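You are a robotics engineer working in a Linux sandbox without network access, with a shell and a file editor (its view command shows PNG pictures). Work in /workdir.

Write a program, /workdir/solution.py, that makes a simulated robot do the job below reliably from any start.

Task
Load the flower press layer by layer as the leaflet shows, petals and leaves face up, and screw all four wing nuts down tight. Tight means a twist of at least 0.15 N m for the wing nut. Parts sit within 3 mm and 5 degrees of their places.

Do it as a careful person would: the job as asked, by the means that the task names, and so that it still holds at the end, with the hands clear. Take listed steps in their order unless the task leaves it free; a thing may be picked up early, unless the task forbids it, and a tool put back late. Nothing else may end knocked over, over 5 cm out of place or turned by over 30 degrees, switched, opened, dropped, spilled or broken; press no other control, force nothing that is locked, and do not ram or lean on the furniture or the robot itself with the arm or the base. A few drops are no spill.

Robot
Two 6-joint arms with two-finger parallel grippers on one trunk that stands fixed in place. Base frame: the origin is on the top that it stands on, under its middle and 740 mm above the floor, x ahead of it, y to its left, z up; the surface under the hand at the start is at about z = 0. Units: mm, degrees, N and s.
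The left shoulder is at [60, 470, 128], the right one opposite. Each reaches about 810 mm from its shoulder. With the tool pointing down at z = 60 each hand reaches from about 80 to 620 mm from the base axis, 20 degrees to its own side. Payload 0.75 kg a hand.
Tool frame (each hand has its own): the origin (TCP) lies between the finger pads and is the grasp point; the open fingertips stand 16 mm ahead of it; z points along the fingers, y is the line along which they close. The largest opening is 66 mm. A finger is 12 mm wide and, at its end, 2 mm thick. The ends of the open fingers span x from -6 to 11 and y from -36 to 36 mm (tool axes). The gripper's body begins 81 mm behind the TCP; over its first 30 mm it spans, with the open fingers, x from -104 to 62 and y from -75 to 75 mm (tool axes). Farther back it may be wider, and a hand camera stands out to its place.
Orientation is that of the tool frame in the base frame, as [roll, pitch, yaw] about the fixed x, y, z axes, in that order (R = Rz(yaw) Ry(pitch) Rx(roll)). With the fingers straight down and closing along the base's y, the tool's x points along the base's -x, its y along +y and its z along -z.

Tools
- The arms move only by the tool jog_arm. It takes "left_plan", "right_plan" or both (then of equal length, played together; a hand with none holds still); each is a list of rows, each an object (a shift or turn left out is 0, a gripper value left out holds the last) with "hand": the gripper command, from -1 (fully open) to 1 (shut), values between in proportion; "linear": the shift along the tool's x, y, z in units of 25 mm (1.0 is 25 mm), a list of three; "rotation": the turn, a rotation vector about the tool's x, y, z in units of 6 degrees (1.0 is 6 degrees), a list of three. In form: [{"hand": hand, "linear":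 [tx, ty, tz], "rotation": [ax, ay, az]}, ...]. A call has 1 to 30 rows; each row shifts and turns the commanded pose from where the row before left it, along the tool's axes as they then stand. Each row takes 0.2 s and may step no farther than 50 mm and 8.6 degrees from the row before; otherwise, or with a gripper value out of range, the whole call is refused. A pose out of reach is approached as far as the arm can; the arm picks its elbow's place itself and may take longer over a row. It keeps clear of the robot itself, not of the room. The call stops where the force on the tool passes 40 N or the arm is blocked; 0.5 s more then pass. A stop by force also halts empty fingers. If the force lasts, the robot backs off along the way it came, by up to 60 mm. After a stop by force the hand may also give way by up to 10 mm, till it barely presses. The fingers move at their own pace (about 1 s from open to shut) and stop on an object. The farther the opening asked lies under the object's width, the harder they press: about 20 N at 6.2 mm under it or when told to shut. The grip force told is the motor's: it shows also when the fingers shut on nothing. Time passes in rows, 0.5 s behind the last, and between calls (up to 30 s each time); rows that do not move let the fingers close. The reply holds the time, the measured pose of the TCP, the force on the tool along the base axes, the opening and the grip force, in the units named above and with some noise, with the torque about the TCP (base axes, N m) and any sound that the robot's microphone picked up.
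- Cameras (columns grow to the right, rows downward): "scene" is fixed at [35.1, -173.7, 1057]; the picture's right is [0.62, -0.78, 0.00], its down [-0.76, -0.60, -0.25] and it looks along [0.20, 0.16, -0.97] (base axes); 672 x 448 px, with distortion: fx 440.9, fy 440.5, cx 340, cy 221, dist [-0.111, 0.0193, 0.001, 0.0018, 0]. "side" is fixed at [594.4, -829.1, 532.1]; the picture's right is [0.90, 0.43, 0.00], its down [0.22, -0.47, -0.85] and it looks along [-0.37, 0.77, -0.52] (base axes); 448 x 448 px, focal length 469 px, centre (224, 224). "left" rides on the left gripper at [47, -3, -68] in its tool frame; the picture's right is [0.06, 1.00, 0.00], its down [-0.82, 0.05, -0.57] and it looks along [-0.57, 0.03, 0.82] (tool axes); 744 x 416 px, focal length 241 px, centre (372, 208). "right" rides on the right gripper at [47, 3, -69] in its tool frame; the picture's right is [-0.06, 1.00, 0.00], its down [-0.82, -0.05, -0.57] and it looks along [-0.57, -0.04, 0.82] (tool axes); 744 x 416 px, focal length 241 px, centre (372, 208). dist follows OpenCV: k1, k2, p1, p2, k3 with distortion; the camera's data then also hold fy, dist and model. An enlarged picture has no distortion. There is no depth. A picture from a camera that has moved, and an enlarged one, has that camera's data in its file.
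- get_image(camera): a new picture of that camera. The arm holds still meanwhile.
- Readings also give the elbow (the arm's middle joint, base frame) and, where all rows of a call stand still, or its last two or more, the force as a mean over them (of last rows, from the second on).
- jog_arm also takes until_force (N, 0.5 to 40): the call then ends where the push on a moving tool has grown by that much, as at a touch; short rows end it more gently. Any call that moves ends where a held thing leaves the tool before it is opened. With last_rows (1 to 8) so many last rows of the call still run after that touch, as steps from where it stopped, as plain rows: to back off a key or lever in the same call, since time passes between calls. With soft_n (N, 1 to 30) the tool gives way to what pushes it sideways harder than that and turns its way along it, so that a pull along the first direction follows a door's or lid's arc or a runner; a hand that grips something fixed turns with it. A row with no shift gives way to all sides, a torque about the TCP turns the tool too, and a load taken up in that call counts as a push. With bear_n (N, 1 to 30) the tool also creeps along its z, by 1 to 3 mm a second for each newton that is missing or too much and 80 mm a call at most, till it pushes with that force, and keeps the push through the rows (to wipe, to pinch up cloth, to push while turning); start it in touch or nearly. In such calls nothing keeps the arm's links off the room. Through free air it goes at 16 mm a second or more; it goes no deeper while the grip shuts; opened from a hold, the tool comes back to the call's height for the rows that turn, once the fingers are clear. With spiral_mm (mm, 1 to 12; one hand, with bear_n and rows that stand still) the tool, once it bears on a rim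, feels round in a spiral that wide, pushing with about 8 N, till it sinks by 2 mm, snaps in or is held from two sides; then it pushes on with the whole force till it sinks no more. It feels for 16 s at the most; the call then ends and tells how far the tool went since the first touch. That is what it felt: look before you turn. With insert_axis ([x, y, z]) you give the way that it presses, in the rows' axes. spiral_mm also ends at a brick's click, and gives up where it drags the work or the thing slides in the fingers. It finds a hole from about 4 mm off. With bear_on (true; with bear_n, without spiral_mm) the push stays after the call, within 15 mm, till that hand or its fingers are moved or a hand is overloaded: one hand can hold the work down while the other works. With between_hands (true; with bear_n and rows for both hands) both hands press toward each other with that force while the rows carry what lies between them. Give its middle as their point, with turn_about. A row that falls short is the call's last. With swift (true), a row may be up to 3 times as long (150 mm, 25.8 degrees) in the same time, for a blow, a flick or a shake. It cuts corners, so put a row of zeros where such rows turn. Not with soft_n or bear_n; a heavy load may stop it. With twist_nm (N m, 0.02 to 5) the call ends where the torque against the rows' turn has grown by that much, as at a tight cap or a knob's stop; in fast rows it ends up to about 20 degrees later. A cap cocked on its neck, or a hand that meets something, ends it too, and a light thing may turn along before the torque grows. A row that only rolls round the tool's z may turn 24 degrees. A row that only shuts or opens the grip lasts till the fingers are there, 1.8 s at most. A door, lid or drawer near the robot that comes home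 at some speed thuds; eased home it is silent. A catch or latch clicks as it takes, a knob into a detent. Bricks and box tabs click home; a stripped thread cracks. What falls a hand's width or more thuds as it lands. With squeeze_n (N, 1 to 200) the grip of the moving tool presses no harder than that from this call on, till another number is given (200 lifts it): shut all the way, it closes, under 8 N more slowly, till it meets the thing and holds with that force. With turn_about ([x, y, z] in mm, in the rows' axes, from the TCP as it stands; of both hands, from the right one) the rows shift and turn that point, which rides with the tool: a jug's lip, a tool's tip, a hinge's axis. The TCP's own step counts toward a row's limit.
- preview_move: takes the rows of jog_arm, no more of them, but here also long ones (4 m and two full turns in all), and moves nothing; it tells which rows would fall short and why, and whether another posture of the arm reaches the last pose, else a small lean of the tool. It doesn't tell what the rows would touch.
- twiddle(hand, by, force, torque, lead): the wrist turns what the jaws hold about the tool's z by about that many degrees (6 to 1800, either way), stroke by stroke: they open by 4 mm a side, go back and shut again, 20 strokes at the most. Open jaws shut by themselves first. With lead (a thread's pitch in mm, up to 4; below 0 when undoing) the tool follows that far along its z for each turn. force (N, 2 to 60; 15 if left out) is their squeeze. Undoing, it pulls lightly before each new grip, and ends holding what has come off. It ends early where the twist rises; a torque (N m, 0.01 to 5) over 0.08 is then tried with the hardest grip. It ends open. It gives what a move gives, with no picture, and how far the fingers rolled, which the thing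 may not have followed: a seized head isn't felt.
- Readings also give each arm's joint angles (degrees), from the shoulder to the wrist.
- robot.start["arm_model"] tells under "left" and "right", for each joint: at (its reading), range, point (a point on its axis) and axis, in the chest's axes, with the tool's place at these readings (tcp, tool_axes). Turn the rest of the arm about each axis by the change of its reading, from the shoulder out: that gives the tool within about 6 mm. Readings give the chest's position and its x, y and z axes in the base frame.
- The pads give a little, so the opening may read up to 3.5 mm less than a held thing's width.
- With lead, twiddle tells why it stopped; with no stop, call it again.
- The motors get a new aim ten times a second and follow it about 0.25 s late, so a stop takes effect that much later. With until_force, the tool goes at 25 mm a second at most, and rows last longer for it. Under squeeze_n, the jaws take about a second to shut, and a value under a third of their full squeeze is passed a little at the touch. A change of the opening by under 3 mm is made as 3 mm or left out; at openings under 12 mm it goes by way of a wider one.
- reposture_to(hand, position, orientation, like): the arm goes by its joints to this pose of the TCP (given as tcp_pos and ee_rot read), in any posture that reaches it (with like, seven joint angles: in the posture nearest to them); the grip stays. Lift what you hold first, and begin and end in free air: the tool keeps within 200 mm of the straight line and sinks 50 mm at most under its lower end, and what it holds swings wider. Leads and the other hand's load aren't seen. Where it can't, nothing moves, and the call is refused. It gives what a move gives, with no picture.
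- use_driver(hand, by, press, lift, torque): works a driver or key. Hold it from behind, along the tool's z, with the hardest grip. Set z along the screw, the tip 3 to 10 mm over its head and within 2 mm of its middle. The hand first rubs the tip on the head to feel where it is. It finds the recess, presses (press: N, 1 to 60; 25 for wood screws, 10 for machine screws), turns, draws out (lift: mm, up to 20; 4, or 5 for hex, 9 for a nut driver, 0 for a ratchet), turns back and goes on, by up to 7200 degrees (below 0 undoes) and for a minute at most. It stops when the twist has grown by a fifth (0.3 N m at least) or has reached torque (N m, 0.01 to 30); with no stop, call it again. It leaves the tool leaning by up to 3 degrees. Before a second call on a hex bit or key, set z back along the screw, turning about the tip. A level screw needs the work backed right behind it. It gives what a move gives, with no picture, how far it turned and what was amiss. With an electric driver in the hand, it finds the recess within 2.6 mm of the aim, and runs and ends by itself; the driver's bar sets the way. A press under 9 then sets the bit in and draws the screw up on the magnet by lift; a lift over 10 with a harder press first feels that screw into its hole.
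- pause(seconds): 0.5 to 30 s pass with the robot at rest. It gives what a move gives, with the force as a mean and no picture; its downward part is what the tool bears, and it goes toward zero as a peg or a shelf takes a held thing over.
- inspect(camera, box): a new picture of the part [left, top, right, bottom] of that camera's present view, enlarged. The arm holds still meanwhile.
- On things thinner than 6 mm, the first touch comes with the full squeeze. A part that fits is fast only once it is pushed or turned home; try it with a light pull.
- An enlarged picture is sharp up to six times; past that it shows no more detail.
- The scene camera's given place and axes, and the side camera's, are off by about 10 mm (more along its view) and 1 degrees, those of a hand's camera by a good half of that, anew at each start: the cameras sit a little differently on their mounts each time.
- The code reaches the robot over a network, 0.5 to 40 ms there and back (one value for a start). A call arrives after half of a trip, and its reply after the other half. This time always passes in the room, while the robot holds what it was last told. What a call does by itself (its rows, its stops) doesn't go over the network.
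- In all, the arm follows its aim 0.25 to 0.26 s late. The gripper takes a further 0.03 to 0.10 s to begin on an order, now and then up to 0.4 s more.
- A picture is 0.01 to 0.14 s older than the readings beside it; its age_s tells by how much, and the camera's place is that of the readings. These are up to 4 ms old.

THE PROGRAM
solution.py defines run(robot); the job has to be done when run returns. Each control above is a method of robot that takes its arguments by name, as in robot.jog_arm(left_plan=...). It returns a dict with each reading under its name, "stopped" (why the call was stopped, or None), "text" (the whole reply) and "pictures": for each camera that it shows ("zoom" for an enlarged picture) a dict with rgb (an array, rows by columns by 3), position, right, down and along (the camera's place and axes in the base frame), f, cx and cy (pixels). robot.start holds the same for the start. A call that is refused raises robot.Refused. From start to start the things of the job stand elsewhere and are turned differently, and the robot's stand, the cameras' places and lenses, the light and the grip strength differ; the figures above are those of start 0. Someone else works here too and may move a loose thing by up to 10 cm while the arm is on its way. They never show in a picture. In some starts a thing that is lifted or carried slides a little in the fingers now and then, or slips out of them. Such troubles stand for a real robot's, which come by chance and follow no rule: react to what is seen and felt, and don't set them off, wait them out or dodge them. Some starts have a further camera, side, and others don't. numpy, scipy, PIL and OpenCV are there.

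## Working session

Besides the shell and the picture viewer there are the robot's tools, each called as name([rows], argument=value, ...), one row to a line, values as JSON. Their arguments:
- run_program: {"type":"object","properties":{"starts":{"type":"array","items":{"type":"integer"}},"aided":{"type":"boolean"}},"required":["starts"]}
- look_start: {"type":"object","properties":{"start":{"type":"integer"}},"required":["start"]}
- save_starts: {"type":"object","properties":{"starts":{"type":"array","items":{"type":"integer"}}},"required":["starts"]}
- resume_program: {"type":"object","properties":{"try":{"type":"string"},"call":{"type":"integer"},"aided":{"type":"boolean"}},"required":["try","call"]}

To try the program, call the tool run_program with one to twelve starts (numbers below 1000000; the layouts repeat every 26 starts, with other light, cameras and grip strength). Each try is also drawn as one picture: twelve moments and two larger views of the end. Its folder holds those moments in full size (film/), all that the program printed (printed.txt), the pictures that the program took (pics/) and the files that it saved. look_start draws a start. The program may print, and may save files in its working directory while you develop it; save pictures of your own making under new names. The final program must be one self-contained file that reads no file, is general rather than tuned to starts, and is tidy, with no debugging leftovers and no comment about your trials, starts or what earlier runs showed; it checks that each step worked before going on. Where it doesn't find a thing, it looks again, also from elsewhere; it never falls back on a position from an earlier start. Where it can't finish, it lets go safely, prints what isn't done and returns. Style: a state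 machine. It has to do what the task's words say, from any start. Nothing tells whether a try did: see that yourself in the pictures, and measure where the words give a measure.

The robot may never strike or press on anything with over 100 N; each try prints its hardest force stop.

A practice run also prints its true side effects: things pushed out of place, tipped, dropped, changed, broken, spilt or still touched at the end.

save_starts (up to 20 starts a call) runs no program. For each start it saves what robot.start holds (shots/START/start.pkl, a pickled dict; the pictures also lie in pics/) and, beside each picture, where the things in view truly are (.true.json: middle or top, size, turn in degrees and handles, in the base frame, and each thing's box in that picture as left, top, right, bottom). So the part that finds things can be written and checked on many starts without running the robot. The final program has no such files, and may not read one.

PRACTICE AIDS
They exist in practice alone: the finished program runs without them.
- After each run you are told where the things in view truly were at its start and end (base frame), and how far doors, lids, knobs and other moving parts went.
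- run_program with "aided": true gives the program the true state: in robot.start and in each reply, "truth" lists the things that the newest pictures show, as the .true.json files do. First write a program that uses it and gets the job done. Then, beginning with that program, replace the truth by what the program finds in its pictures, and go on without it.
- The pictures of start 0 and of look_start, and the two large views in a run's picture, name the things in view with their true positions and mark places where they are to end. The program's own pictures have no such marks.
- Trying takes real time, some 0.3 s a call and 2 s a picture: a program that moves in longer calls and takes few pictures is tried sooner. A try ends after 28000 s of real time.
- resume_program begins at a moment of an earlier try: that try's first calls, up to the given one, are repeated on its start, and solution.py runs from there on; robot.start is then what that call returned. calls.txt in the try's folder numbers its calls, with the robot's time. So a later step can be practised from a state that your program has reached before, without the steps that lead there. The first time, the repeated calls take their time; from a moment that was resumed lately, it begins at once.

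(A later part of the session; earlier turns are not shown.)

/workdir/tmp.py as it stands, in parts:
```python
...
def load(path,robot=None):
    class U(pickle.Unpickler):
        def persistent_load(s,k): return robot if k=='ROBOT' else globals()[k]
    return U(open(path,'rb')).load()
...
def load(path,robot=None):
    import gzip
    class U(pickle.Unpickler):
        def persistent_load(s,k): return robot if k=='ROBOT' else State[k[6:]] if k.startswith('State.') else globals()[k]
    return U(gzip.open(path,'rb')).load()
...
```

run_program(starts=[262,265,268,269,273,274,275,277,278,280,281,282], aided=false)

```text
start 262: the program ran to its end; ended at 3015 s after 2006 calls; force stops 0; side effects: none; picture: runs/074_start262/film.png
truly, at the start (base frame, mm): press base middle [304.0, 70.0, 37.0], turned -169.0 degrees; press card middle [243.0, 240.0, 18.0], turned -8.0 degrees; blotter middle [428.0, 308.0, 17.0], turned -8.0 degrees; press card middle [254.0, 329.0, 18.0], turned -7.0 degrees; blotter middle [450.0, 487.0, 17.0], turned -5.0 degrees; press card middle [265.0, 419.0, 18.0], turned -5.0 degrees; blotter middle [417.0, 219.0, 17.0], turned -5.0 degrees; press card middle [276.0, 508.0, 18.0], turned -8.0 degrees; press pad middle [439.0, 397.0, 19.0], turned -7.0 degrees; top board middle [425.0, -143.0, 19.0], turned 145.0 degrees; collar middle [187.0, -257.0, 5.0], turned 115.0 degrees; collar middle [476.0, -27.0, 5.0], turned 87.0 degrees; collar middle [328.0, -366.0, 5.0], turned 157.0 degrees; collar middle [70.0, -188.0, 5.0], turned -84.0 degrees; wing nut middle [113.0, -12.0, 7.0], turned -163.0 degrees; wing nut middle [287.0, -109.0, 7.0], turned 163.0 degrees
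truly, at the end (base frame, mm): press base middle [217.0, -75.0, 37.0], turned -125.0 degrees; press card middle [217.0, -75.0, 23.0], turned 55.0 degrees; blotter middle [218.0, -76.0, 26.0], turned -124.0 degrees; press card middle [218.0, -75.0, 28.0], turned 56.0 degrees; blotter middle [216.0, -75.0, 31.0], turned 55.0 degrees; press card middle [217.0, -76.0, 33.0], turned 55.0 degrees; blotter middle [217.0, -75.0, 36.0], turned -126.0 degrees; press card middle [217.0, -76.0, 38.0], turned 54.0 degrees; press pad middle [217.0, -76.0, 42.0], turned 54.0 degrees; top board middle [217.0, -75.0, 63.0], turned 55.0 degrees; collar middle [158.0, -109.0, 61.0], turned 170.0 degrees; collar middle [229.0, -8.0, 61.0], turned -168.0 degrees; collar middle [204.0, -141.0, 61.0], turned -136.0 degrees; collar middle [275.0, -40.0, 61.0], turned -16.0 degrees; wing nut middle [158.0, -110.0, 75.0], turned -123.0 degrees; wing nut middle [275.0, -41.0, 75.0], turned -10.0 degrees
FETCH_PART: stopped in row 5 (right hand): the held thing left the tool; the commanded pose is now the measured one
FETCH_PART: stopped in row 3 (right hand): the held thing left the tool; the commanded pose is now the measured one
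FETCH_PART: stopped in row 20 (right hand): the held thing left the tool; the commanded pose is now the measured one
FETCH_PART: the wing nut has not stayed where it was put
The press is loaded and screwed down.

start 265: the program ran to its end; ended at 2699 s after 1809 calls; force stops 0; side effects: none; picture: runs/074_start265/film.png
truly, at the start (base frame, mm): press base middle [443.0, -244.0, 37.0], turned 3.0 degrees; press card middle [193.0, 207.0, 18.0], turned -16.0 degrees; blotter middle [386.0, 249.0, 17.0], turned -16.0 degrees; press card middle [216.0, 294.0, 18.0], turned -15.0 degrees; blotter middle [432.0, 423.0, 17.0], turned -13.0 degrees; press card middle [239.0, 381.0, 18.0], turned -13.0 degrees; blotter middle [363.0, 162.0, 17.0], turned -13.0 degrees; press card middle [262.0, 468.0, 18.0], turned -16.0 degrees; press pad middle [409.0, 336.0, 19.0], turned -15.0 degrees; top board middle [429.0, -409.0, 19.0], turned -156.0 degrees; collar middle [417.0, -157.0, 5.0], turned -44.0 degrees; collar middle [274.0, 35.0, 5.0], turned -128.0 degrees; collar middle [350.0, 2.0, 5.0], turned -132.0 degrees; collar middle [293.0, -238.0, 5.0], turned 154.0 degrees; wing nut middle [415.0, -94.0, 7.0], turned 150.0 degrees; wing nut middle [273.0, -196.0, 7.0], turned -178.0 degrees
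truly, at the end (base frame, mm): press base middle [253.0, -69.0, 37.0], turned -20.0 degrees; press card middle [253.0, -71.0, 23.0], turned -20.0 degrees; blotter middle [253.0, -71.0, 26.0], turned 160.0 degrees; press card middle [255.0, -69.0, 28.0], turned 160.0 degrees; blotter middle [253.0, -70.0, 31.0], turned 160.0 degrees; press card middle [253.0, -70.0, 33.0], turned 160.0 degrees; blotter middle [253.0, -70.0, 36.0], turned 160.0 degrees; press card middle [253.0, -70.0, 38.0], turned 159.0 degrees; press pad middle [253.0, -69.0, 42.0], turned 159.0 degrees; top board middle [254.0, -68.0, 63.0], turned 160.0 degrees; collar middle [321.0, -64.0, 61.0], turned 9.0 degrees; collar middle [302.0, -116.0, 61.0], turned -178.0 degrees; collar middle [205.0, -21.0, 61.0], turned 85.0 degrees; collar middle [186.0, -73.0, 61.0], turned -137.0 degrees; wing nut middle [321.0, -64.0, 75.0], turned -30.0 degrees; wing nut middle [302.0, -116.0, 75.0], turned -43.0 degrees
The press is loaded and screwed down.

start 268: the program ran to its end; ended at 3123 s after 2044 calls; force stops 0; side effects: none; picture: runs/074_start268/film.png
truly, at the start (base frame, mm): press base middle [286.0, -48.0, 37.0], turned -14.0 degrees; press card middle [259.0, 142.0, 18.0], turned 0.0 degrees; blotter middle [432.0, 237.0, 17.0], turned 0.0 degrees; press card middle [256.0, 232.0, 18.0], turned 2.0 degrees; blotter middle [427.0, 417.0, 17.0], turned 3.0 degrees; press card middle [253.0, 322.0, 18.0], turned 3.0 degrees; blotter middle [435.0, 147.0, 17.0], turned 3.0 degrees; press card middle [251.0, 412.0, 18.0], turned 0.0 degrees; press pad middle [429.0, 327.0, 19.0], turned 2.0 degrees; top board middle [541.0, -328.0, 19.0], turned 137.0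 degrees; collar middle [479.0, 22.0, 5.0], turned -23.0 degrees; collar middle [396.0, -289.0, 5.0], turned -84.0 degrees; collar middle [244.0, -176.0, 5.0], turned 137.0 degrees; collar middle [367.0, -250.0, 5.0], turned 50.0 degrees; wing nut middle [303.0, -144.0, 7.0], turned 99.0 degrees; wing nut middle [277.0, -239.0, 7.0], turned 60.0 degrees
truly, at the end (base frame, mm): press base middle [233.0, -62.0, 37.0], turned -32.0 degrees; press card middle [234.0, -61.0, 23.0], turned 148.0 degrees; blotter middle [234.0, -60.0, 26.0], turned 148.0 degrees; press card middle [234.0, -60.0, 28.0], turned 148.0 degrees; blotter middle [234.0, -60.0, 31.0], turned 148.0 degrees; press card middle [234.0, -61.0, 33.0], turned 148.0 degrees; blotter middle [234.0, -61.0, 36.0], turned -32.0 degrees; press card middle [233.0, -61.0, 38.0], turned -32.0 degrees; press pad middle [233.0, -62.0, 42.0], turned 148.0 degrees; top board middle [234.0, -62.0, 63.0], turned -32.0 degrees; collar middle [301.0, -71.0, 61.0], turned 94.0 degrees; collar middle [166.0, -53.0, 61.0], turned -16.0 degrees; collar middle [271.0, -119.0, 61.0], turned 144.0 degrees; collar middle [196.0, -5.0, 61.0], turned 113.0 degrees; wing nut middle [271.0, -119.0, 75.0], turned -98.0 degrees; wing nut middle [195.0, -6.0, 75.0], turned 70.0 degrees
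MOVE_PRESS: stopped in row 4 (right hand): the held thing left the tool; the commanded pose is now the measured one
LAY_LAYER: stopped in row 12 (left hand): the held thing left the tool; the commanded pose is now the measured one
LAY_LAYER: stopped in row 13 (left hand): the held thing left the tool; the commanded pose is now the measured one
FETCH_PART: stopped in row 1 (right hand): the held thing left the tool; the commanded pose is now the measured one
FETCH_PART: stopped in row 4 (right hand): the held thing left the tool; the commanded pose is now the measured one
The press is loaded and screwed down.

start 269: the program ran to its end; ended at 2780 s after 1915 calls; force stops 0; side effects: none; picture: runs/074_start269/film.png
truly, at the start (base frame, mm): press base middle [279.0, -42.0, 37.0], turned 86.0 degrees; press card middle [237.0, 100.0, 18.0], turned 7.0 degrees; blotter middle [398.0, 215.0, 17.0], turned 7.0 degrees; press card middle [224.0, 189.0, 18.0], turned 8.0 degrees; blotter middle [372.0, 393.0, 17.0], turned 10.0 degrees; press card middle [211.0, 278.0, 18.0], turned 10.0 degrees; blotter middle [411.0, 125.0, 17.0], turned 10.0 degrees; press card middle [198.0, 367.0, 18.0], turned 7.0 degrees; press pad middle [385.0, 304.0, 19.0], turned 8.0 degrees; top board middle [456.0, -251.0, 19.0], turned -74.0 degrees; collar middle [96.0, -283.0, 5.0], turned 150.0 degrees; collar middle [418.0, 23.0, 5.0], turned -57.0 degrees; collar middle [269.0, -362.0, 5.0], turned -107.0 degrees; collar middle [485.0, -392.0, 5.0], turned 99.0 degrees; wing nut middle [438.0, -73.0, 7.0], turned 159.0 degrees; wing nut middle [339.0, -213.0, 7.0], turned -79.0 degrees
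truly, at the end (base frame, mm): press base middle [213.0, -75.0, 37.0], turned 58.0 degrees; press card middle [214.0, -77.0, 23.0], turned 57.0 degrees; blotter middle [215.0, -78.0, 26.0], turned 56.0 degrees; press card middle [215.0, -77.0, 28.0], turned 57.0 degrees; blotter middle [215.0, -77.0, 31.0], turned 57.0 degrees; press card middle [213.0, -75.0, 33.0], turned 59.0 degrees; blotter middle [212.0, -75.0, 36.0], turned -121.0 degrees; press card middle [212.0, -76.0, 38.0], turned 59.0 degrees; press pad middle [213.0, -77.0, 42.0], turned 58.0 degrees; top board middle [214.0, -76.0, 63.0], turned 58.0 degrees; collar middle [270.0, -38.0, 61.0], turned 137.0 degrees; collar middle [158.0, -114.0, 61.0], turned 27.0 degrees; collar middle [204.0, -143.0, 61.0], turned -48.0 degrees; collar middle [223.0, -8.0, 61.0], turned 160.0 degrees; wing nut middle [204.0, -143.0, 75.0], turned -40.0 degrees; wing nut middle [157.0, -113.0, 75.0], turned -53.0 degrees
The press is loaded and screwed down.

start 273: the program ran to its end; ended at 3189 s after 2111 calls; force stops 0; side effects: none; picture: runs/074_start273/film.png
truly, at the start (base frame, mm): press base middle [397.0, -59.0, 37.0], turned 164.0 degrees; press card middle [261.0, 88.0, 18.0], turned 10.0 degrees; blotter middle [416.0, 211.0, 17.0], turned 10.0 degrees; press card middle [243.0, 176.0, 18.0], turned 11.0 degrees; blotter middle [380.0, 387.0, 17.0], turned 13.0 degrees; press card middle [225.0, 264.0, 18.0], turned 13.0 degrees; blotter middle [433.0, 122.0, 17.0], turned 13.0 degrees; press card middle [208.0, 352.0, 18.0], turned 10.0 degrees; press pad middle [398.0, 299.0, 19.0], turned 11.0 degrees; top board middle [438.0, -250.0, 19.0], turned -116.0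 degrees; collar middle [212.0, -357.0, 5.0], turned 136.0 degrees; collar middle [335.0, -410.0, 5.0], turned 166.0 degrees; collar middle [226.0, -42.0, 5.0], turned 50.0 degrees; collar middle [328.0, -205.0, 5.0], turned 118.0 degrees; wing nut middle [185.0, -139.0, 7.0], turned 11.0 degrees; wing nut middle [258.0, -204.0, 7.0], turned 60.0 degrees
truly, at the end (base frame, mm): press base middle [242.0, -61.0, 37.0], turned 150.0 degrees; press card middle [242.0, -63.0, 38.0], turned -29.0 degrees; blotter middle [242.0, -62.0, 26.0], turned 150.0 degrees; press card middle [243.0, -61.0, 23.0], turned 150.0 degrees; blotter middle [243.0, -60.0, 31.0], turned 150.0 degrees; press card middle [242.0, -59.0, 28.0], turned 151.0 degrees; blotter middle [241.0, -63.0, 36.0], turned -30.0 degrees; press card middle [242.0, -60.0, 33.0], turned 150.0 degrees; press pad middle [242.0, -62.0, 42.0], turned 150.0 degrees; top board middle [243.0, -61.0, 63.0], turned 150.0 degrees; collar middle [310.0, -68.0, 61.0], turned 146.0 degrees; collar middle [175.0, -55.0, 61.0], turned -124.0 degrees; collar middle [282.0, -116.0, 61.0], turned 106.0 degrees; collar middle [203.0, -6.0, 61.0], turned 173.0 degrees; wing nut middle [282.0, -116.0, 75.0], turned 68.0 degrees; wing nut middle [202.0, -6.0, 75.0], turned 72.0 degrees
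LAY_LAYER: the card hangs aslant in the fingers
SET_COLLAR: stopped in row 5 (right hand): the held thing left the tool; the commanded pose is now the measured one
The press is loaded and screwed down.

start 274: the program ran to its end; ended at 3179 s after 2117 calls; force stops 0; side effects: none; picture: runs/074_start274/film.png
truly, at the start (base frame, mm): press base middle [301.0, -51.0, 37.0], turned -112.0 degrees; press card middle [205.0, 131.0, 18.0], turned -8.0 degrees; blotter middle [391.0, 200.0, 17.0], turned -8.0 degrees; press card middle [216.0, 221.0, 18.0], turned -7.0 degrees; blotter middle [412.0, 379.0, 17.0], turned -5.0 degrees; press card middle [226.0, 310.0, 18.0], turned -5.0 degrees; blotter middle [380.0, 111.0, 17.0], turned -5.0 degrees; press card middle [237.0, 400.0, 18.0], turned -8.0 degrees; press pad middle [401.0, 290.0, 19.0], turned -7.0 degrees; top board middle [402.0, -330.0, 19.0], turned -105.0 degrees; collar middle [303.0, -375.0, 5.0], turned -157.0 degrees; collar middle [481.0, -34.0, 5.0], turned -109.0 degrees; collar middle [151.0, -105.0, 5.0], turned -70.0 degrees; collar middle [215.0, -477.0, 5.0], turned 21.0 degrees; wing nut middle [243.0, -187.0, 7.0], turned 20.0 degrees; wing nut middle [326.0, -212.0, 7.0], turned 167.0 degrees
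truly, at the end (base frame, mm): press base middle [239.0, -69.0, 37.0], turned 159.0 degrees; press card middle [239.0, -69.0, 23.0], turned -21.0 degrees; blotter middle [240.0, -70.0, 26.0], turned 159.0 degrees; press card middle [240.0, -69.0, 28.0], turned -21.0 degrees; blotter middle [238.0, -70.0, 31.0], turned 159.0 degrees; press card middle [240.0, -68.0, 33.0], turned 159.0 degrees; blotter middle [240.0, -69.0, 36.0], turned 159.0 degrees; press card middle [240.0, -71.0, 38.0], turned 160.0 degrees; press pad middle [240.0, -69.0, 42.0], turned 160.0 degrees; top board middle [240.0, -69.0, 63.0], turned 159.0 degrees; collar middle [307.0, -65.0, 61.0], turned -99.0 degrees; collar middle [192.0, -21.0, 61.0], turned 31.0 degrees; collar middle [287.0, -117.0, 61.0], turned -83.0 degrees; collar middle [172.0, -73.0, 61.0], turned 99.0 degrees; wing nut middle [287.0, -117.0, 75.0], turned -23.0 degrees; wing nut middle [191.0, -21.0, 75.0], turned 31.0 degrees
LAY_LAYER: stopped in row 4 (left hand): the held thing left the tool; the commanded pose is now the measured one
The press is loaded and screwed down.

start 275: the program ran to its end; ended at 3648 s after 2486 calls; force stops 0; side effects: none; picture: runs/074_start275/film.png
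truly, at the start (base frame, mm): press base middle [411.0, -154.0, 37.0], turned 95.0 degrees; press card middle [200.0, 48.0, 18.0], turned -5.0 degrees; blotter middle [380.0, 128.0, 17.0], turned -5.0 degrees; press card middle [205.0, 138.0, 18.0], turned -3.0 degrees; blotter middle [391.0, 308.0, 17.0], turned -2.0 degrees; press card middle [210.0, 228.0, 18.0], turned -2.0 degrees; blotter middle [375.0, 38.0, 17.0], turned -2.0 degrees; press card middle [215.0, 318.0, 18.0], turned -5.0 degrees; press pad middle [386.0, 218.0, 19.0], turned -3.0 degrees; top board middle [475.0, -406.0, 19.0], turned -98.0 degrees; collar middle [333.0, -262.0, 5.0], turned 67.0 degrees; collar middle [128.0, -277.0, 5.0], turned -75.0 degrees; collar middle [487.0, -159.0, 5.0], turned -147.0 degrees; collar middle [273.0, -32.0, 5.0], turned -78.0 degrees; wing nut middle [324.0, -187.0, 7.0], turned -16.0 degrees; wing nut middle [225.0, -261.0, 7.0], turned 178.0 degrees
truly, at the end (base frame, mm): press base middle [227.0, -99.0, 37.0], turned 152.0 degrees; press card middle [228.0, -99.0, 23.0], turned -28.0 degrees; blotter middle [228.0, -100.0, 26.0], turned -28.0 degrees; press card middle [228.0, -98.0, 38.0], turned 152.0 degrees; blotter middle [226.0, -100.0, 31.0], turned 152.0 degrees; press card middle [227.0, -100.0, 28.0], turned 153.0 degrees; blotter middle [228.0, -99.0, 35.0], turned -27.0 degrees; press card middle [228.0, -100.0, 33.0], turned 152.0 degrees; press pad middle [228.0, -98.0, 42.0], turned 152.0 degrees; top board middle [228.0, -99.0, 63.0], turned -28.0 degrees; collar middle [186.0, -45.0, 61.0], turned 143.0 degrees; collar middle [295.0, -103.0, 61.0], turned -84.0 degrees; collar middle [160.0, -94.0, 61.0], turned 146.0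 degrees; collar middle [269.0, -153.0, 60.0], turned -31.0 degrees; wing nut middle [159.0, -95.0, 75.0], turned -5.0 degrees; wing nut middle [185.0, -45.0, 75.0], turned 78.0 degrees
LAY_LAYER: the card hangs aslant in the fingers
LAY_LAYER: stopped in row 9 (left hand): the held thing left the tool; the commanded pose is now the measured one
SET_COLLAR: the collar is not where it was
RUN_DOWN: the nut is not to be seen on its stud
FETCH_PART: stopped in row 5 (right hand): the held thing left the tool; the commanded pose is now the measured one
FETCH_PART: the wing nut is not in the fingers as it should be
The press is loaded and screwed down.

start 277: the program ran to its end; ended at 2893 s after 1966 calls; force stops 0; side effects: none; picture: runs/074_start277/film.png
truly, at the start (base frame, mm): press base middle [427.0, -51.0, 37.0], turned -68.0 degrees; press card middle [204.0, 122.0, 18.0], turned -7.0 degrees; blotter middle [388.0, 195.0, 17.0], turned -7.0 degrees; press card middle [213.0, 211.0, 18.0], turned -5.0 degrees; blotter middle [405.0, 374.0, 17.0], turned -4.0 degrees; press card middle [221.0, 301.0, 18.0], turned -4.0 degrees; blotter middle [379.0, 105.0, 17.0], turned -4.0 degrees; press card middle [230.0, 390.0, 18.0], turned -7.0 degrees; press pad middle [396.0, 284.0, 19.0], turned -5.0 degrees; top board middle [430.0, -461.0, 19.0], turned -96.0 degrees; collar middle [483.0, -262.0, 5.0], turned 148.0 degrees; collar middle [212.0, -46.0, 5.0], turned 177.0 degrees; collar middle [311.0, -133.0, 5.0], turned -142.0 degrees; collar middle [245.0, -307.0, 5.0], turned -69.0 degrees; wing nut middle [393.0, -180.0, 7.0], turned 13.0 degrees; wing nut middle [222.0, -173.0, 7.0], turned 158.0 degrees
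truly, at the end (base frame, mm): press base middle [255.0, -58.0, 37.0], turned -30.0 degrees; press card middle [254.0, -58.0, 23.0], turned -29.0 degrees; blotter middle [255.0, -60.0, 26.0], turned 151.0 degrees; press card middle [254.0, -60.0, 28.0], turned -29.0 degrees; blotter middle [254.0, -60.0, 31.0], turned 151.0 degrees; press card middle [254.0, -60.0, 33.0], turned 150.0 degrees; blotter middle [255.0, -57.0, 36.0], turned -30.0 degrees; press card middle [255.0, -57.0, 38.0], turned 150.0 degrees; press pad middle [255.0, -58.0, 42.0], turned 150.0 degrees; top board middle [255.0, -57.0, 63.0], turned -30.0 degrees; collar middle [188.0, -51.0, 61.0], turned -171.0 degrees; collar middle [295.0, -113.0, 61.0], turned -133.0 degrees; collar middle [216.0, -3.0, 61.0], turned -78.0 degrees; collar middle [323.0, -64.0, 61.0], turned -23.0 degrees; wing nut middle [322.0, -65.0, 75.0], turned -74.0 degrees; wing nut middle [294.0, -113.0, 75.0], turned 21.0 degrees
FETCH_PART: the wing nut has not stayed where it was put
The press is loaded and screwed down.

start 278: the program ran to its end; ended at 2760 s after 1820 calls; force stops 0; side effects: none; picture: runs/074_start278/film.png
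truly, at the start (base frame, mm): press base middle [326.0, -38.0, 37.0], turned -154.0 degrees; press card middle [190.0, 132.0, 18.0], turned -13.0 degrees; blotter middle [380.0, 186.0, 17.0], turned -13.0 degrees; press card middle [207.0, 220.0, 18.0], turned -11.0 degrees; blotter middle [414.0, 363.0, 17.0], turned -10.0 degrees; press card middle [224.0, 308.0, 18.0], turned -10.0 degrees; blotter middle [362.0, 98.0, 17.0], turned -10.0 degrees; press card middle [241.0, 397.0, 18.0], turned -13.0 degrees; press pad middle [397.0, 275.0, 19.0], turned -11.0 degrees; top board middle [437.0, -308.0, 19.0], turned -88.0 degrees; collar middle [312.0, -327.0, 5.0], turned -71.0 degrees; collar middle [447.0, -69.0, 5.0], turned 69.0 degrees; collar middle [386.0, -169.0, 5.0], turned -97.0 degrees; collar middle [446.0, -140.0, 5.0], turned 172.0 degrees; wing nut middle [309.0, -384.0, 7.0], turned -78.0 degrees; wing nut middle [228.0, -278.0, 7.0], turned 62.0 degrees
truly, at the end (base frame, mm): press base middle [234.0, -36.0, 37.0], turned 163.0 degrees; press card middle [235.0, -36.0, 23.0], turned -17.0 degrees; blotter middle [233.0, -36.0, 26.0], turned 163.0 degrees; press card middle [235.0, -34.0, 28.0], turned 163.0 degrees; blotter middle [235.0, -35.0, 31.0], turned 163.0 degrees; press card middle [235.0, -36.0, 33.0], turned 163.0 degrees; blotter middle [234.0, -37.0, 36.0], turned -18.0 degrees; press card middle [235.0, -35.0, 38.0], turned 162.0 degrees; press pad middle [235.0, -36.0, 42.0], turned 162.0 degrees; top board middle [235.0, -35.0, 63.0], turned -18.0 degrees; collar middle [167.0, -44.0, 61.0], turned 0.0 degrees; collar middle [184.0, 9.0, 61.0], turned -50.0 degrees; collar middle [286.0, -80.0, 61.0], turned -60.0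 degrees; collar middle [302.0, -27.0, 61.0], turned -133.0 degrees; wing nut middle [302.0, -27.0, 75.0], turned 170.0 degrees; wing nut middle [167.0, -44.0, 75.0], turned 31.0 degrees
FETCH_PART: the wing nut is not where it was
START_NUT: the wing nut is not in the fingers as it should be
The press is loaded and screwed down.

start 280: the program ran to its end; ended at 3266 s after 2233 calls; force stops 0; side effects: none; picture: runs/074_start280/film.png
truly, at the start (base frame, mm): press base middle [249.0, 58.0, 37.0], turned -128.0 degrees; press card middle [224.0, 233.0, 18.0], turned -10.0 degrees; blotter middle [411.0, 297.0, 17.0], turned -10.0 degrees; press card middle [237.0, 322.0, 18.0], turned -8.0 degrees; blotter middle [437.0, 475.0, 17.0], turned -7.0 degrees; press card middle [250.0, 411.0, 18.0], turned -7.0 degrees; blotter middle [398.0, 208.0, 17.0], turned -7.0 degrees; press card middle [263.0, 501.0, 18.0], turned -10.0 degrees; press pad middle [424.0, 386.0, 19.0], turned -8.0 degrees; top board middle [459.0, -231.0, 19.0], turned -177.0 degrees; collar middle [431.0, -123.0, 5.0], turned -130.0 degrees; collar middle [174.0, -165.0, 5.0], turned -40.0 degrees; collar middle [508.0, -67.0, 5.0], turned -105.0 degrees; collar middle [412.0, -77.0, 5.0], turned 77.0 degrees; wing nut middle [298.0, -150.0, 7.0], turned -25.0 degrees; wing nut middle [300.0, -201.0, 7.0], turned -23.0 degrees
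truly, at the end (base frame, mm): press base middle [243.0, -48.0, 37.0], turned 161.0 degrees; press card middle [243.0, -49.0, 23.0], turned 161.0 degrees; blotter middle [243.0, -46.0, 26.0], turned 162.0 degrees; press card middle [243.0, -47.0, 28.0], turned 162.0 degrees; blotter middle [242.0, -45.0, 31.0], turned 163.0 degrees; press card middle [242.0, -48.0, 33.0], turned 161.0 degrees; blotter middle [242.0, -49.0, 36.0], turned 160.0 degrees; press card middle [242.0, -48.0, 38.0], turned 161.0 degrees; press pad middle [244.0, -46.0, 42.0], turned 161.0 degrees; top board middle [243.0, -47.0, 63.0], turned 161.0 degrees; collar middle [310.0, -42.0, 61.0], turned -81.0 degrees; collar middle [292.0, -94.0, 61.0], turned 7.0 degrees; collar middle [175.0, -54.0, 61.0], turned 26.0 degrees; collar middle [194.0, -1.0, 61.0], turned 146.0 degrees; wing nut middle [175.0, -54.0, 75.0], turned -155.0 degrees; wing nut middle [292.0, -94.0, 75.0], turned -112.0 degrees
LAY_LAYER: stopped in row 8 (left hand): the held thing left the tool; the commanded pose is now the measured one
FETCH_PART: the wing nut is not where it was
FETCH_PART: the wing nut has not stayed where it was put
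START_NUT: the wing nut is not where it was
The press is loaded and screwed down.

start 281: the program ran to its end; ended at 3247 s after 2187 calls; force stops 0; side effects: none; picture: runs/074_start281/film.png
truly, at the start (base frame, mm): press base middle [236.0, -39.0, 37.0], turned -147.0 degrees; press card middle [255.0, 149.0, 18.0], turned -5.0 degrees; blotter middle [436.0, 228.0, 17.0], turned -5.0 degrees; press card middle [261.0, 239.0, 18.0], turned -3.0 degrees; blotter middle [447.0, 408.0, 17.0], turned -2.0 degrees; press card middle [266.0, 329.0, 18.0], turned -2.0 degrees; blotter middle [431.0, 139.0, 17.0], turned -2.0 degrees; press card middle [271.0, 418.0, 18.0], turned -5.0 degrees; press pad middle [442.0, 318.0, 19.0], turned -3.0 degrees; top board middle [438.0, -192.0, 19.0], turned -82.0 degrees; collar middle [229.0, -239.0, 5.0], turned 49.0 degrees; collar middle [291.0, 69.0, 5.0], turned 68.0 degrees; collar middle [326.0, -291.0, 5.0], turned 174.0 degrees; collar middle [355.0, -210.0, 5.0], turned -121.0 degrees; wing nut middle [235.0, -143.0, 7.0], turned 7.0 degrees; wing nut middle [208.0, -324.0, 7.0], turned -50.0 degrees
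truly, at the end (base frame, mm): press base middle [215.0, -44.0, 37.0], turned 160.0 degrees; press card middle [214.0, -43.0, 23.0], turned -21.0 degrees; blotter middle [213.0, -45.0, 26.0], turned 159.0 degrees; press card middle [215.0, -43.0, 28.0], turned 160.0 degrees; blotter middle [214.0, -43.0, 31.0], turned 160.0 degrees; press card middle [215.0, -44.0, 33.0], turned 159.0 degrees; blotter middle [214.0, -44.0, 36.0], turned -21.0 degrees; press card middle [214.0, -44.0, 38.0], turned 160.0 degrees; press pad middle [214.0, -44.0, 42.0], turned 160.0 degrees; top board middle [215.0, -43.0, 63.0], turned 160.0 degrees; collar middle [166.0, 4.0, 61.0], turned 116.0 degrees; collar middle [263.0, -91.0, 61.0], turned 129.0 degrees; collar middle [147.0, -48.0, 61.0], turned -111.0 degrees; collar middle [283.0, -39.0, 61.0], turned -48.0 degrees; wing nut middle [263.0, -92.0, 75.0], turned 115.0 degrees; wing nut middle [166.0, 4.0, 75.0], turned -111.0 degrees
MOVE_PRESS: stopped in row 4 (right hand): the held thing left the tool; the commanded pose is now the measured one
SET_COLLAR: stopped in row 9 (right hand): the held thing left the tool; the commanded pose is now the measured one
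FETCH_PART: the wing nut is not in the fingers as it should be
FETCH_PART: stopped in row 4 (right hand): the held thing left the tool; the commanded pose is now the measured one
FETCH_PART: the wing nut has not stayed where it was put
FETCH_PART: the wing nut is not where it was
The press is loaded and screwed down.

start 282: the program ran to its end; ended at 2918 s after 1973 calls; force stops 0; side effects: none; picture: runs/074_start282/film.png
truly, at the start (base frame, mm): press base middle [315.0, -135.0, 37.0], turned 98.0 degrees; press card middle [184.0, 19.0, 18.0], turned -7.0 degrees; blotter middle [368.0, 93.0, 17.0], turned -7.0 degrees; press card middle [192.0, 108.0, 18.0], turned -5.0 degrees; blotter middle [384.0, 272.0, 17.0], turned -4.0 degrees; press card middle [201.0, 198.0, 18.0], turned -4.0 degrees; blotter middle [360.0, 3.0, 17.0], turned -4.0 degrees; press card middle [209.0, 288.0, 18.0], turned -7.0 degrees; press pad middle [376.0, 182.0, 19.0], turned -5.0 degrees; top board middle [400.0, -334.0, 19.0], turned 109.0 degrees; collar middle [410.0, -75.0, 5.0], turned 53.0 degrees; collar middle [282.0, -439.0, 5.0], turned 118.0 degrees; collar middle [284.0, -301.0, 5.0], turned 148.0 degrees; collar middle [441.0, -165.0, 5.0], turned -4.0 degrees; wing nut middle [179.0, -80.0, 7.0], turned -156.0 degrees; wing nut middle [154.0, -215.0, 7.0], turned 166.0 degrees
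truly, at the end (base frame, mm): press base middle [222.0, -117.0, 37.0], turned 151.0 degrees; press card middle [222.0, -116.0, 23.0], turned 151.0 degrees; blotter middle [221.0, -116.0, 26.0], turned -29.0 degrees; press card middle [221.0, -116.0, 28.0], turned -29.0 degrees; blotter middle [223.0, -116.0, 31.0], turned 151.0 degrees; press card middle [223.0, -117.0, 33.0], turned -28.0 degrees; blotter middle [223.0, -117.0, 36.0], turned -29.0 degrees; press card middle [222.0, -117.0, 38.0], turned 152.0 degrees; press pad middle [223.0, -117.0, 42.0], turned -28.0 degrees; top board middle [223.0, -116.0, 63.0], turned 151.0 degrees; collar middle [263.0, -171.0, 61.0], turned 96.0 degrees; collar middle [155.0, -111.0, 61.0], turned -179.0 degrees; collar middle [182.0, -62.0, 61.0], turned -150.0 degrees; collar middle [290.0, -122.0, 61.0], turned 30.0 degrees; wing nut middle [263.0, -172.0, 75.0], turned -19.0 degrees; wing nut middle [182.0, -62.0, 75.0], turned 13.0 degrees
LAY_LAYER: stopped in row 9 (left hand): the held thing left the tool; the commanded pose is now the measured one
The press is loaded and screwed down.
```

```bash
cd /workdir && ls runs/074_start269 runs/074_start269/film && ls runs/074_start269/pics | tail -5 && cat src/b_things.py
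```

```text
runs/074_start269:
calls.txt
film
film.png
pics
printed.txt
solution.py

runs/074_start269/film:
00_0s.png
01_50s.png
02_139s.png
03_232s.png
04_449s.png
05_691s.png
06_955s.png
07_1180s.png
08_1612s.png
09_1983s.png
10_2565s.png
11_2780s.png
984_zoom.png
993_zoom.json
993_zoom.png
998_zoom.json
998_zoom.png


# ---------------------------------------------------------------------------
# The parts of the press, each with its origin under its middle, and the hand
# ---------------------------------------------------------------------------
STUDS = rectangle(62, 28)[[0, 2, 1, 3]]
STUD_TOP = 73.3
BASE_TOP = 22.2
RACK_TOP = 16.0
PLANK = rectangle(75, 41)
SHEET = np.array([(73, -11), (73, 11), (54, 30), (-54, 30),
                  (-73, 11), (-73, -11), (-54, -30), (54, -30)], float)
WING = np.array([(6.3, 2.8), (11.2, 4.5), (16, 11.3), (16.35, 16.2), (14, 19), (9.2, 18), (5.1, 8.9)])
OPEN = 66.0
FINGERTIP = 16.0


def ring(radius, height, bevel=0.35, place=np.eye(4)):
    return Solid((circle(radius - bevel), 0), (circle(radius), bevel),
                 (circle(radius), height - bevel), (circle(radius - bevel), height), place=place)


def stud(place, bottom):
    return Solid((circle(3, 16), bottom), (circle(3, 16), STUD_TOP - 1.7), (circle(2.05, 16), STUD_TOP),
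                 place=shift(*place))


def board_solids(bottom):
    knob = Solid((circle(8), 19.5), (circle(13), 24.5), (circle(13), 34.5), (circle(8.5), 38.5), place=shift(z=bottom))
    return [prism(PLANK, bottom, bottom + 12.7), knob]


def sheet(thickness):
    return Shape([prism(SHEET, 0, thickness)], [(SHEET, thickness)])


class Kind(NamedTuple):
    """A kind of part: its height, how wide the hand opens for it and how hard it squeezes."""
    name: str
    shape: Shape
    height: float
    opening: float
    squeeze: float


CARD = Kind("card", sheet(3), 3, OPEN, 5)
PINK = Kind("pink blotter", sheet(2), 2, OPEN, 5)
GREEN = Kind("green blotter", sheet(2), 2, OPEN, 5)
WHITE = Kind("white blotter", sheet(2), 2, OPEN, 5)
UPTURNED = Kind("upturned blotter", sheet(2), 2, OPEN, 5)
PAD = Kind("pad", sheet(5), 5, OPEN, 5)
BOARD = Kind("top board", Shape(board_solids(0), [(PLANK, 12.7)]), 12.5, 50, 200)
COLLAR = Kind("collar", Shape([ring(9, 9)], [(circle(8.95), 8.7), (circle(4.5), 9)]), 9, 38, 12)
WINGS = [prism(WING, -1.45, 1.45, turn(2, side) @ turn(0, 90)) for side in (0, 180)]
NUT = Kind("wing nut", Shape([ring(7.05, 9.1)] + WINGS, [(circle(6.75), 9.1), (circle(3.9), 9.1)]), 19, 42, 12)
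SHEETS = (CARD, PINK, GREEN, WHITE, UPTURNED, PAD)
LEAFLET = (CARD, PINK, CARD, GREEN, CARD, WHITE, CARD, PAD, BOARD)
ORDER = LEAFLET + 4 * (COLLAR,) + 4 * (NUT,)
BASE = Shape([prism(PLANK, 0, 8.7), prism(PLANK, 8.7, BASE_TOP)] + [stud(place, BASE_TOP) for place in STUDS],
             [(PLANK, BASE_TOP)])

RADIUS = {COLLAR: 9, NUT: 7.05}
DROOP = 29.5  # degrees by which a lying nut may have tipped onto both wings
ROLLS = (0, 20, -20)  # and by which it may have rolled onto one


def lying(kind, x, droop, roll):
    """The pose of a collar or wing nut that lies on the table along the x axis."""
    tipped = shift(9.1) @ turn(1, droop) @ shift(-9.1)
    return shift(x) @ tipped @ shift(z=RADIUS[kind]) @ turn(2, 90) @ turn(0, 90) @ turn(2, roll)


class Part:
    """A loose part, and where it was last seen."""

    def __init__(self, kind, pose):
        self.kind, self.pose = kind, pose

    @property
    def shape(self):
        return self.kind.shape

    @property
    def lies(self):
        return tilt_of(self.pose) > 45

    @property
    def on_table(self):
        return self.pose[2, 3] < (RACK_TOP - 3 if self.kind in SHEETS else BASE_TOP)

    @property
    def floor(self):
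        """The height of what the part rests on: the table, the rack or the press."""
        return 0 if self.on_table else carry(self.pose, self.shape.corners)[:, 2].min()

    @property
    def droop(self):
        return DROOP if tilt_of(self.pose) > 90 + DROOP / 2 else 0

    @property
    def opening(self):
        return 45 if self.lies and self.kind is NUT else self.kind.opening

    @property
    def frame(self):
        """The frame that grips refer to: level, unless the part rests aslant."""
        if self.lies:
            return level(*self.pose[:2, 3], self.floor, bearing(self.pose[:2, 2]))
        return self.pose if self.kind not in RADIUS and tilt_of(self.pose) > 3 else levelled(self.pose)

    @property
    def grips(self):
        """The ways to grip the part, each with a bias against it. The last resort is to grip it askew."""
        kind, leans = self.kind, (-28, -21, -14, -7, 0, 14, 28)
        if kind not in RADIUS:
            biases = {-12: 0, 0: 24} if kind is UPTURNED else {0: 0, -12: 24, 12: 24}
            return [(bias, turn(2, flip) @ layer_grip(kind, lean))
                    for flip in (0, 180) for lean, bias in biases.items()]
        if self.droop:
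            grips = [(abs(lean + 14) / 4, side_grip(kind, yaw, lean if yaw == 0 else -lean))
                     for yaw in (0, 180) for lean in range(-28, 1, 7)]
        elif self.lies:
            by_ends = 60 if kind is NUT else 37
            grips = [(abs(lean) / 4 + (by_ends if yaw % 180 else 15), side_grip(kind, yaw, lean))
                     for yaw in range(0, 360, 90) for lean in leans] + [(0, tipping_grip(kind))]
        else:
            grips = [(lean and 12 + abs(lean) / 3, upright_grip(kind, yaw, lean))
                     for yaw in range(0, 360, 15 if kind is COLLAR else 180) for lean in range(30, -31, -10)]
        return grips + [(62 + abs(lean) / 7, shift(-4.5 * (not self.lies)) @ side_grip(kind, yaw, lean))
                        for yaw in range(10, 360, 15) for lean in leans]

    def turns_in(self, grip):
        """Whether a grip is askew, so that the closing fingers turn the part in some way."""
        return (self.lies or self.kind is NUT) and abs(wrap(bearing(grip[:2, 1]), 90)) > 3


class Press:
    """The base and what is on it. Collars and nuts are kept by the number of their stud;
    loose nuts have been started but not yet run down."""

    def __init__(self, layers=(), pose=None):
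        self.pose = pose
        self.layers, self.collars, self.nuts, self.loose = list(layers), set(), {}, []

    @property
    def wanted(self):
        """The kind of part that goes on next, if there is one."""
        return ORDER[self.progress] if self.progress < len(ORDER) else None

    @property
    def free_stud(self):
        """The number of the stud that the next collar or nut goes on."""
        return min(set(range(4)) - set(self.collars if self.wanted is COLLAR else self.nuts))

    @property
    def progress(self):
        return len(self.layers) + len(self.collars) + len(self.nuts)

    @property
    def top(self):
        return BASE_TOP + sum(kind.height - 0.15 for kind in self.layers)

    def stud(self, number):
        return self.pose @ shift(*STUDS[number])

    def add(self, number, pose):
        """The wanted collar or nut is on a stud."""
        if self.wanted is COLLAR:
            self.collars.add(number)
        else:
            self.nuts[number] = inverse(self.pose) @ pose
            self.loose.append(number)

    def remove(self, number):
        """A loose nut has come off."""
        del self.nuts[number]
        self.loose.remove(number)

    @property
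    def shape(self):
        if not self.layers:
            return BASE
        if BOARD not in self.layers:
            return Shape(BASE.solids, [(PLANK, BASE_TOP)], [prism(SHEET * [1.01, 1.03], BASE_TOP, self.top)])
        under = self.top - BOARD.height
        screens = [prism(SHEET, BASE_TOP, under)]
        screens += [ring(10, 9, place=shift(*STUDS[k], self.top)) for k in self.collars]
        screens += [ring(17, 26, place=shift(*STUDS[k], self.top + COLLAR.height)) for k in self.nuts]
        return Shape(BASE.solids[:2] + [stud(place, self.top) for place in STUDS] + board_solids(under),
                     [(PLANK, self.top)], screens)


def fingers(gap, with_roots=False):
    """The fingers in the tool's frame."""
    def section(back, front, inner, outer, side):
        return np.array([(x, side * (gap / 2 + y)) for x in (back, front) for y in (inner, outer)])

    solids = [Solid((section(-1.0, 8.8, 0, 1.8, side), FINGERTIP), (section(-17.7, 15.1, 4.3, 29.5, side), -30))
              for side in (1, -1)]
    if with_roots:
        solids += [prism(section(-30, 20, 6, 120, side), -58, -27) for side in (1, -1)]
    return Shape(solids)


def lattice(pitch, *sections):
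    """Points that fill a body given by its sections (z, x from and to, y from and to)."""
    def spaced(first, last):
        return np.linspace(first, last, 2 + int(np.max(np.abs(np.subtract(last, first))) // pitch))

    return np.array([(x, y, z) for first, last in zip(sections, sections[1:]) for z, *box in spaced(first, last)
                     for x in spaced(*box[:2]) for y in spaced(*box[2:])])


FINGER_POINTS = np.vstack([lattice(4.5, (16, -1, 9, 0, 2), (-5, -10, 12, 2, 15)),
                           lattice(9, (-5, -10, 12, 2, 15), (-30, -22, 18, 4, 30))])
HAND_POINTS = np.vstack([lattice(18, (-32, -22, 22, -62, 62), (-70, -22, 22, -62, 62)),
                         lattice(18, (-75, -30, 30, -75, 75), (-105, -30, 30, -75, 75)),
                         lattice(18, (-68, 35, 64, -15, 15), (-98, 35, 64, -15, 15)),
                         lattice(18, (-88, -122, -112, -24, 24), (-115, -137, -50, -24, 24),
                                 (-150, -100, -45, -24, 24)),
                         lattice(30, (-110, -40, 40, -40, 40), (-250, -40, 40, -40, 40))])


def finger_points(gap):
    return np.vstack([(FINGER_POINTS + [0, gap / 2, 0]) * [1, side, 1] for side in (1, -1)])


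def pinch(height, yaw, lean, depth):
    """A grip whose fingertips reach a depth past a point above a part's origin."""
    return shift(z=height) @ pointing_down(yaw, lean) @ shift(-4, 0, depth - FINGERTIP)


def layer_grip(kind, lean=0):
    """Sheets are taken by their long edges, the board by its knob."""
    return pinch(27, 90, lean - 12, 7) if kind is BOARD else pinch(kind.height / 2, 0, lean - 22, 3.5)


def side_grip(kind, yaw, lean):
    """A grip on a lying collar or nut, with the fingertips just clear of the table.
    Across its axis, a nut is taken by its wing tips."""
    along = 14 if kind is NUT and yaw % 180 == 0 else 4.5
    grip = shift(along, 0, RADIUS[kind]) @ pointing_down(yaw, lean) @ shift(-4 - lean / 14, 0, -10)
    lowest = carry(grip, finger_points(0))[:, 2].min()
    return grip @ shift(z=(lowest - 0.8) / np.cos(lean * DEG))


def body_grip(yaw, height, lean=0):
    """A grip on the body of an upright nut, with its wings between the fingers."""
    return shift(z=height + max(lean / 8, -lean / 24)) @ pointing_down(yaw, lean) @ shift(-1.5, 0, -FINGERTIP)


def upright_grip(kind, yaw, lean):
    return pinch(4.5, yaw, lean, 3) if kind is COLLAR else body_grip(yaw, 1.5, lean)


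def grounded(tool, load):
    """A tool pose, raised or lowered till the lowest of some points (tool frame) is just over the table."""
    return shift(z=0.5 - carry(tool, load)[:, 2].min()) @ tool


def tipping_grip(kind):
    """The grip from which the wrist can tip a lying part upright."""
    return side_grip(kind, 0, -28)
```

View /workdir/runs/074_start269/film.png

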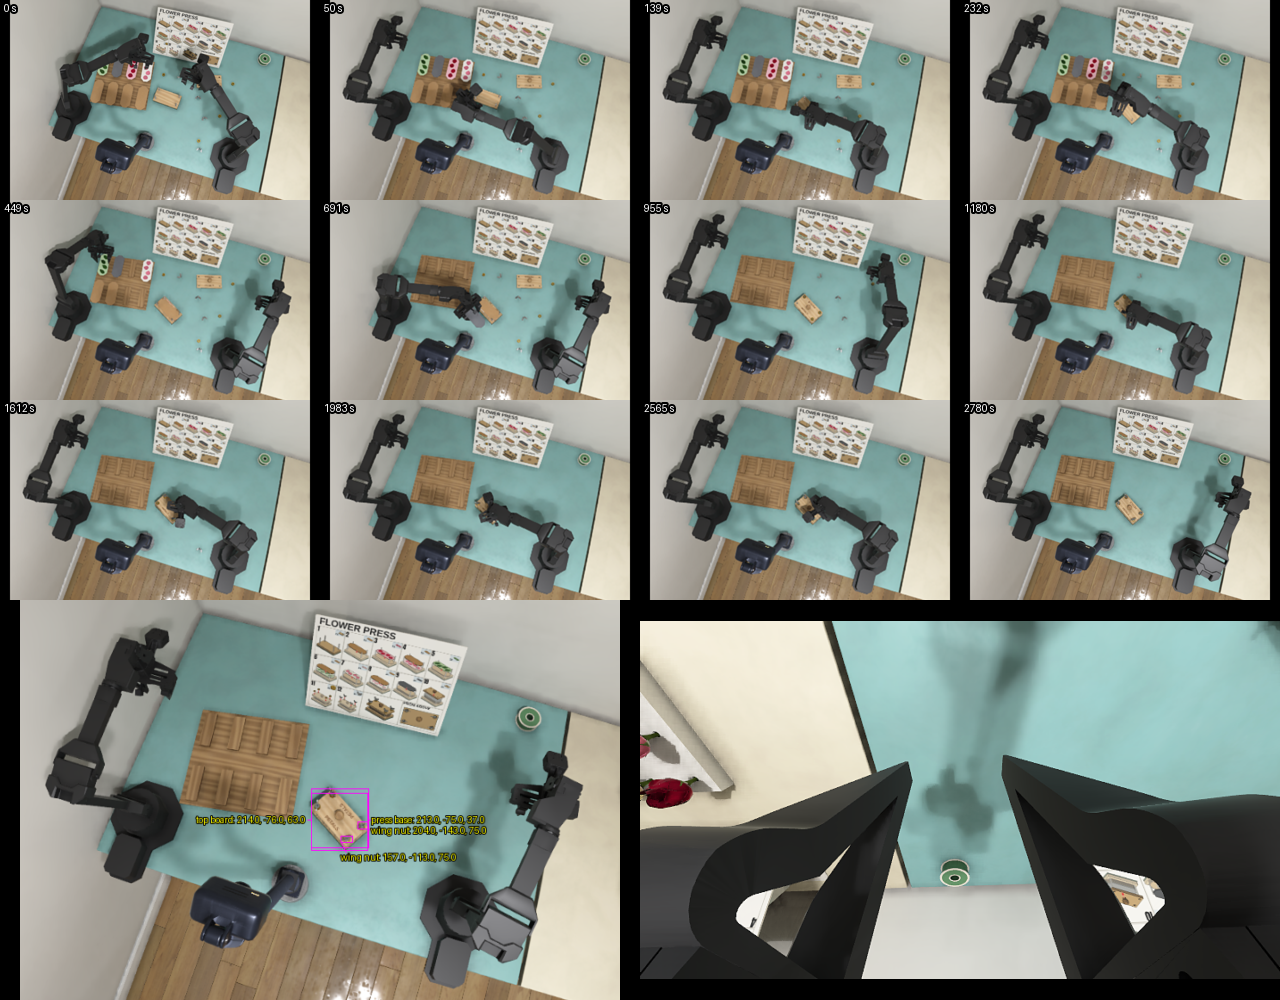

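```bash
cd /workdir && ls shots | head -3; f=$(ls shots/0/pics/*.true.json shots/0/*.true.json 2>/dev/null| head -1); python3 - <<E
import json
for t in json.load(open("$f")) if isinstance(json.load(open("$f")),list) else json.load(open("$f")).get('things',[]): print(t)
E
cat runs/074_start269/printed.txt; tail -5 runs/074_start269/calls.txt; ls runs/074_start269/pics | wc -l; ls runs/074_start269/pics | sed 's/.*\.//' | sort | uniq -c
```

```text
0
1
10
{'name': 'press base', 'centre': [299.0, -99.0, 37.0], 'size': [152.0, 84.0, 73.0], 'yaw': -4.0, 'tilt': 0, 'foot_top_z': [0.0, 73.0], 'box': [105, 0, 243, 103]}
{'name': 'press card', 'centre': [181.0, 56.0, 18.0], 'size': [146.0, 60.0, 3.0], 'yaw': 9.0, 'tilt': 0, 'foot_top_z': [16.0, 19.0]}
{'name': 'blotter', 'centre': [338.0, 177.0, 17.0], 'size': [146.0, 60.0, 2.0], 'yaw': 9.0, 'tilt': 0, 'foot_top_z': [16.0, 18.0], 'box': [444, 0, 529, 142]}
{'name': 'press card', 'centre': [165.0, 144.0, 18.0], 'size': [146.0, 60.0, 3.0], 'yaw': 11.0, 'tilt': 0, 'foot_top_z': [16.0, 19.0]}
{'name': 'blotter', 'centre': [305.0, 354.0, 17.0], 'size': [146.0, 60.0, 2.0], 'yaw': 12.0, 'tilt': 0, 'foot_top_z': [16.0, 18.0], 'box': [614, 0, 735, 121]}
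{'name': 'press card', 'centre': [148.0, 233.0, 18.0], 'size': [146.0, 60.0, 3.0], 'yaw': 12.0, 'tilt': 0, 'foot_top_z': [16.0, 19.0]}
{'name': 'blotter', 'centre': [354.0, 88.0, 17.0], 'size': [146.0, 60.0, 2.0], 'yaw': 12.0, 'tilt': 0, 'foot_top_z': [16.0, 18.0], 'box': [347, 0, 420, 152]}
{'name': 'press card', 'centre': [132.0, 321.0, 18.0], 'size': [146.0, 60.0, 3.0], 'yaw': 9.0, 'tilt': 0, 'foot_top_z': [16.0, 19.0]}
{'name': 'press pad', 'centre': [321.0, 265.0, 19.0], 'size': [146.0, 60.0, 5.0], 'yaw': 11.0, 'tilt': 0, 'foot_top_z': [16.0, 21.0], 'box': [528, 0, 635, 133]}
{'name': 'top board', 'centre': [465.0, -259.0, 19.0], 'size': [150.0, 82.0, 38.0], 'yaw': -82.0, 'tilt': 0, 'foot_top_z': [0.0, 38.0], 'box': [0, 123, 165, 187]}
{'name': 'collar', 'centre': [464.0, -47.0, 5.0], 'size': [18.0, 18.0, 9.0], 'yaw': -123.0, 'tilt': 0, 'foot_top_z': [0.0, 9.0]}
{'name': 'collar', 'centre': [186.0, -185.0, 5.0], 'size': [18.0, 18.0, 9.0], 'yaw': -80.0, 'tilt': 0, 'foot_top_z': [0.0, 9.0]}
{'name': 'collar', 'centre': [292.0, -318.0, 5.0], 'size': [18.0, 18.0, 9.0], 'yaw': -16.0, 'tilt': 0, 'foot_top_z': [0.0, 9.0]}
{'name': 'collar', 'centre': [274.0, -276.0, 5.0], 'size': [18.0, 18.0, 9.0], 'yaw': -7.0, 'tilt': 0, 'foot_top_z': [0.0, 9.0]}
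{'name': 'wing nut', 'centre': [129.0, -61.0, 7.0], 'size': [33.0, 14.0, 19.0], 'yaw': 88.0, 'tilt': 90, 'foot_top_z': [0.0, 14.0]}
{'name': 'wing nut', 'centre': [191.0, -244.0, 7.0], 'size': [33.0, 14.0, 19.0], 'yaw': -99.0, 'tilt': 90, 'foot_top_z': [0.0, 14.0]}
The press is loaded and screwed down.
1911 2768.7 s jog_arm
1912 2769.8 s jog_arm
1913 2771.0 s jog_arm
1914 2775.1 s jog_arm
1915 2779.6 s jog_arm
702
    351 json
    351 png
```

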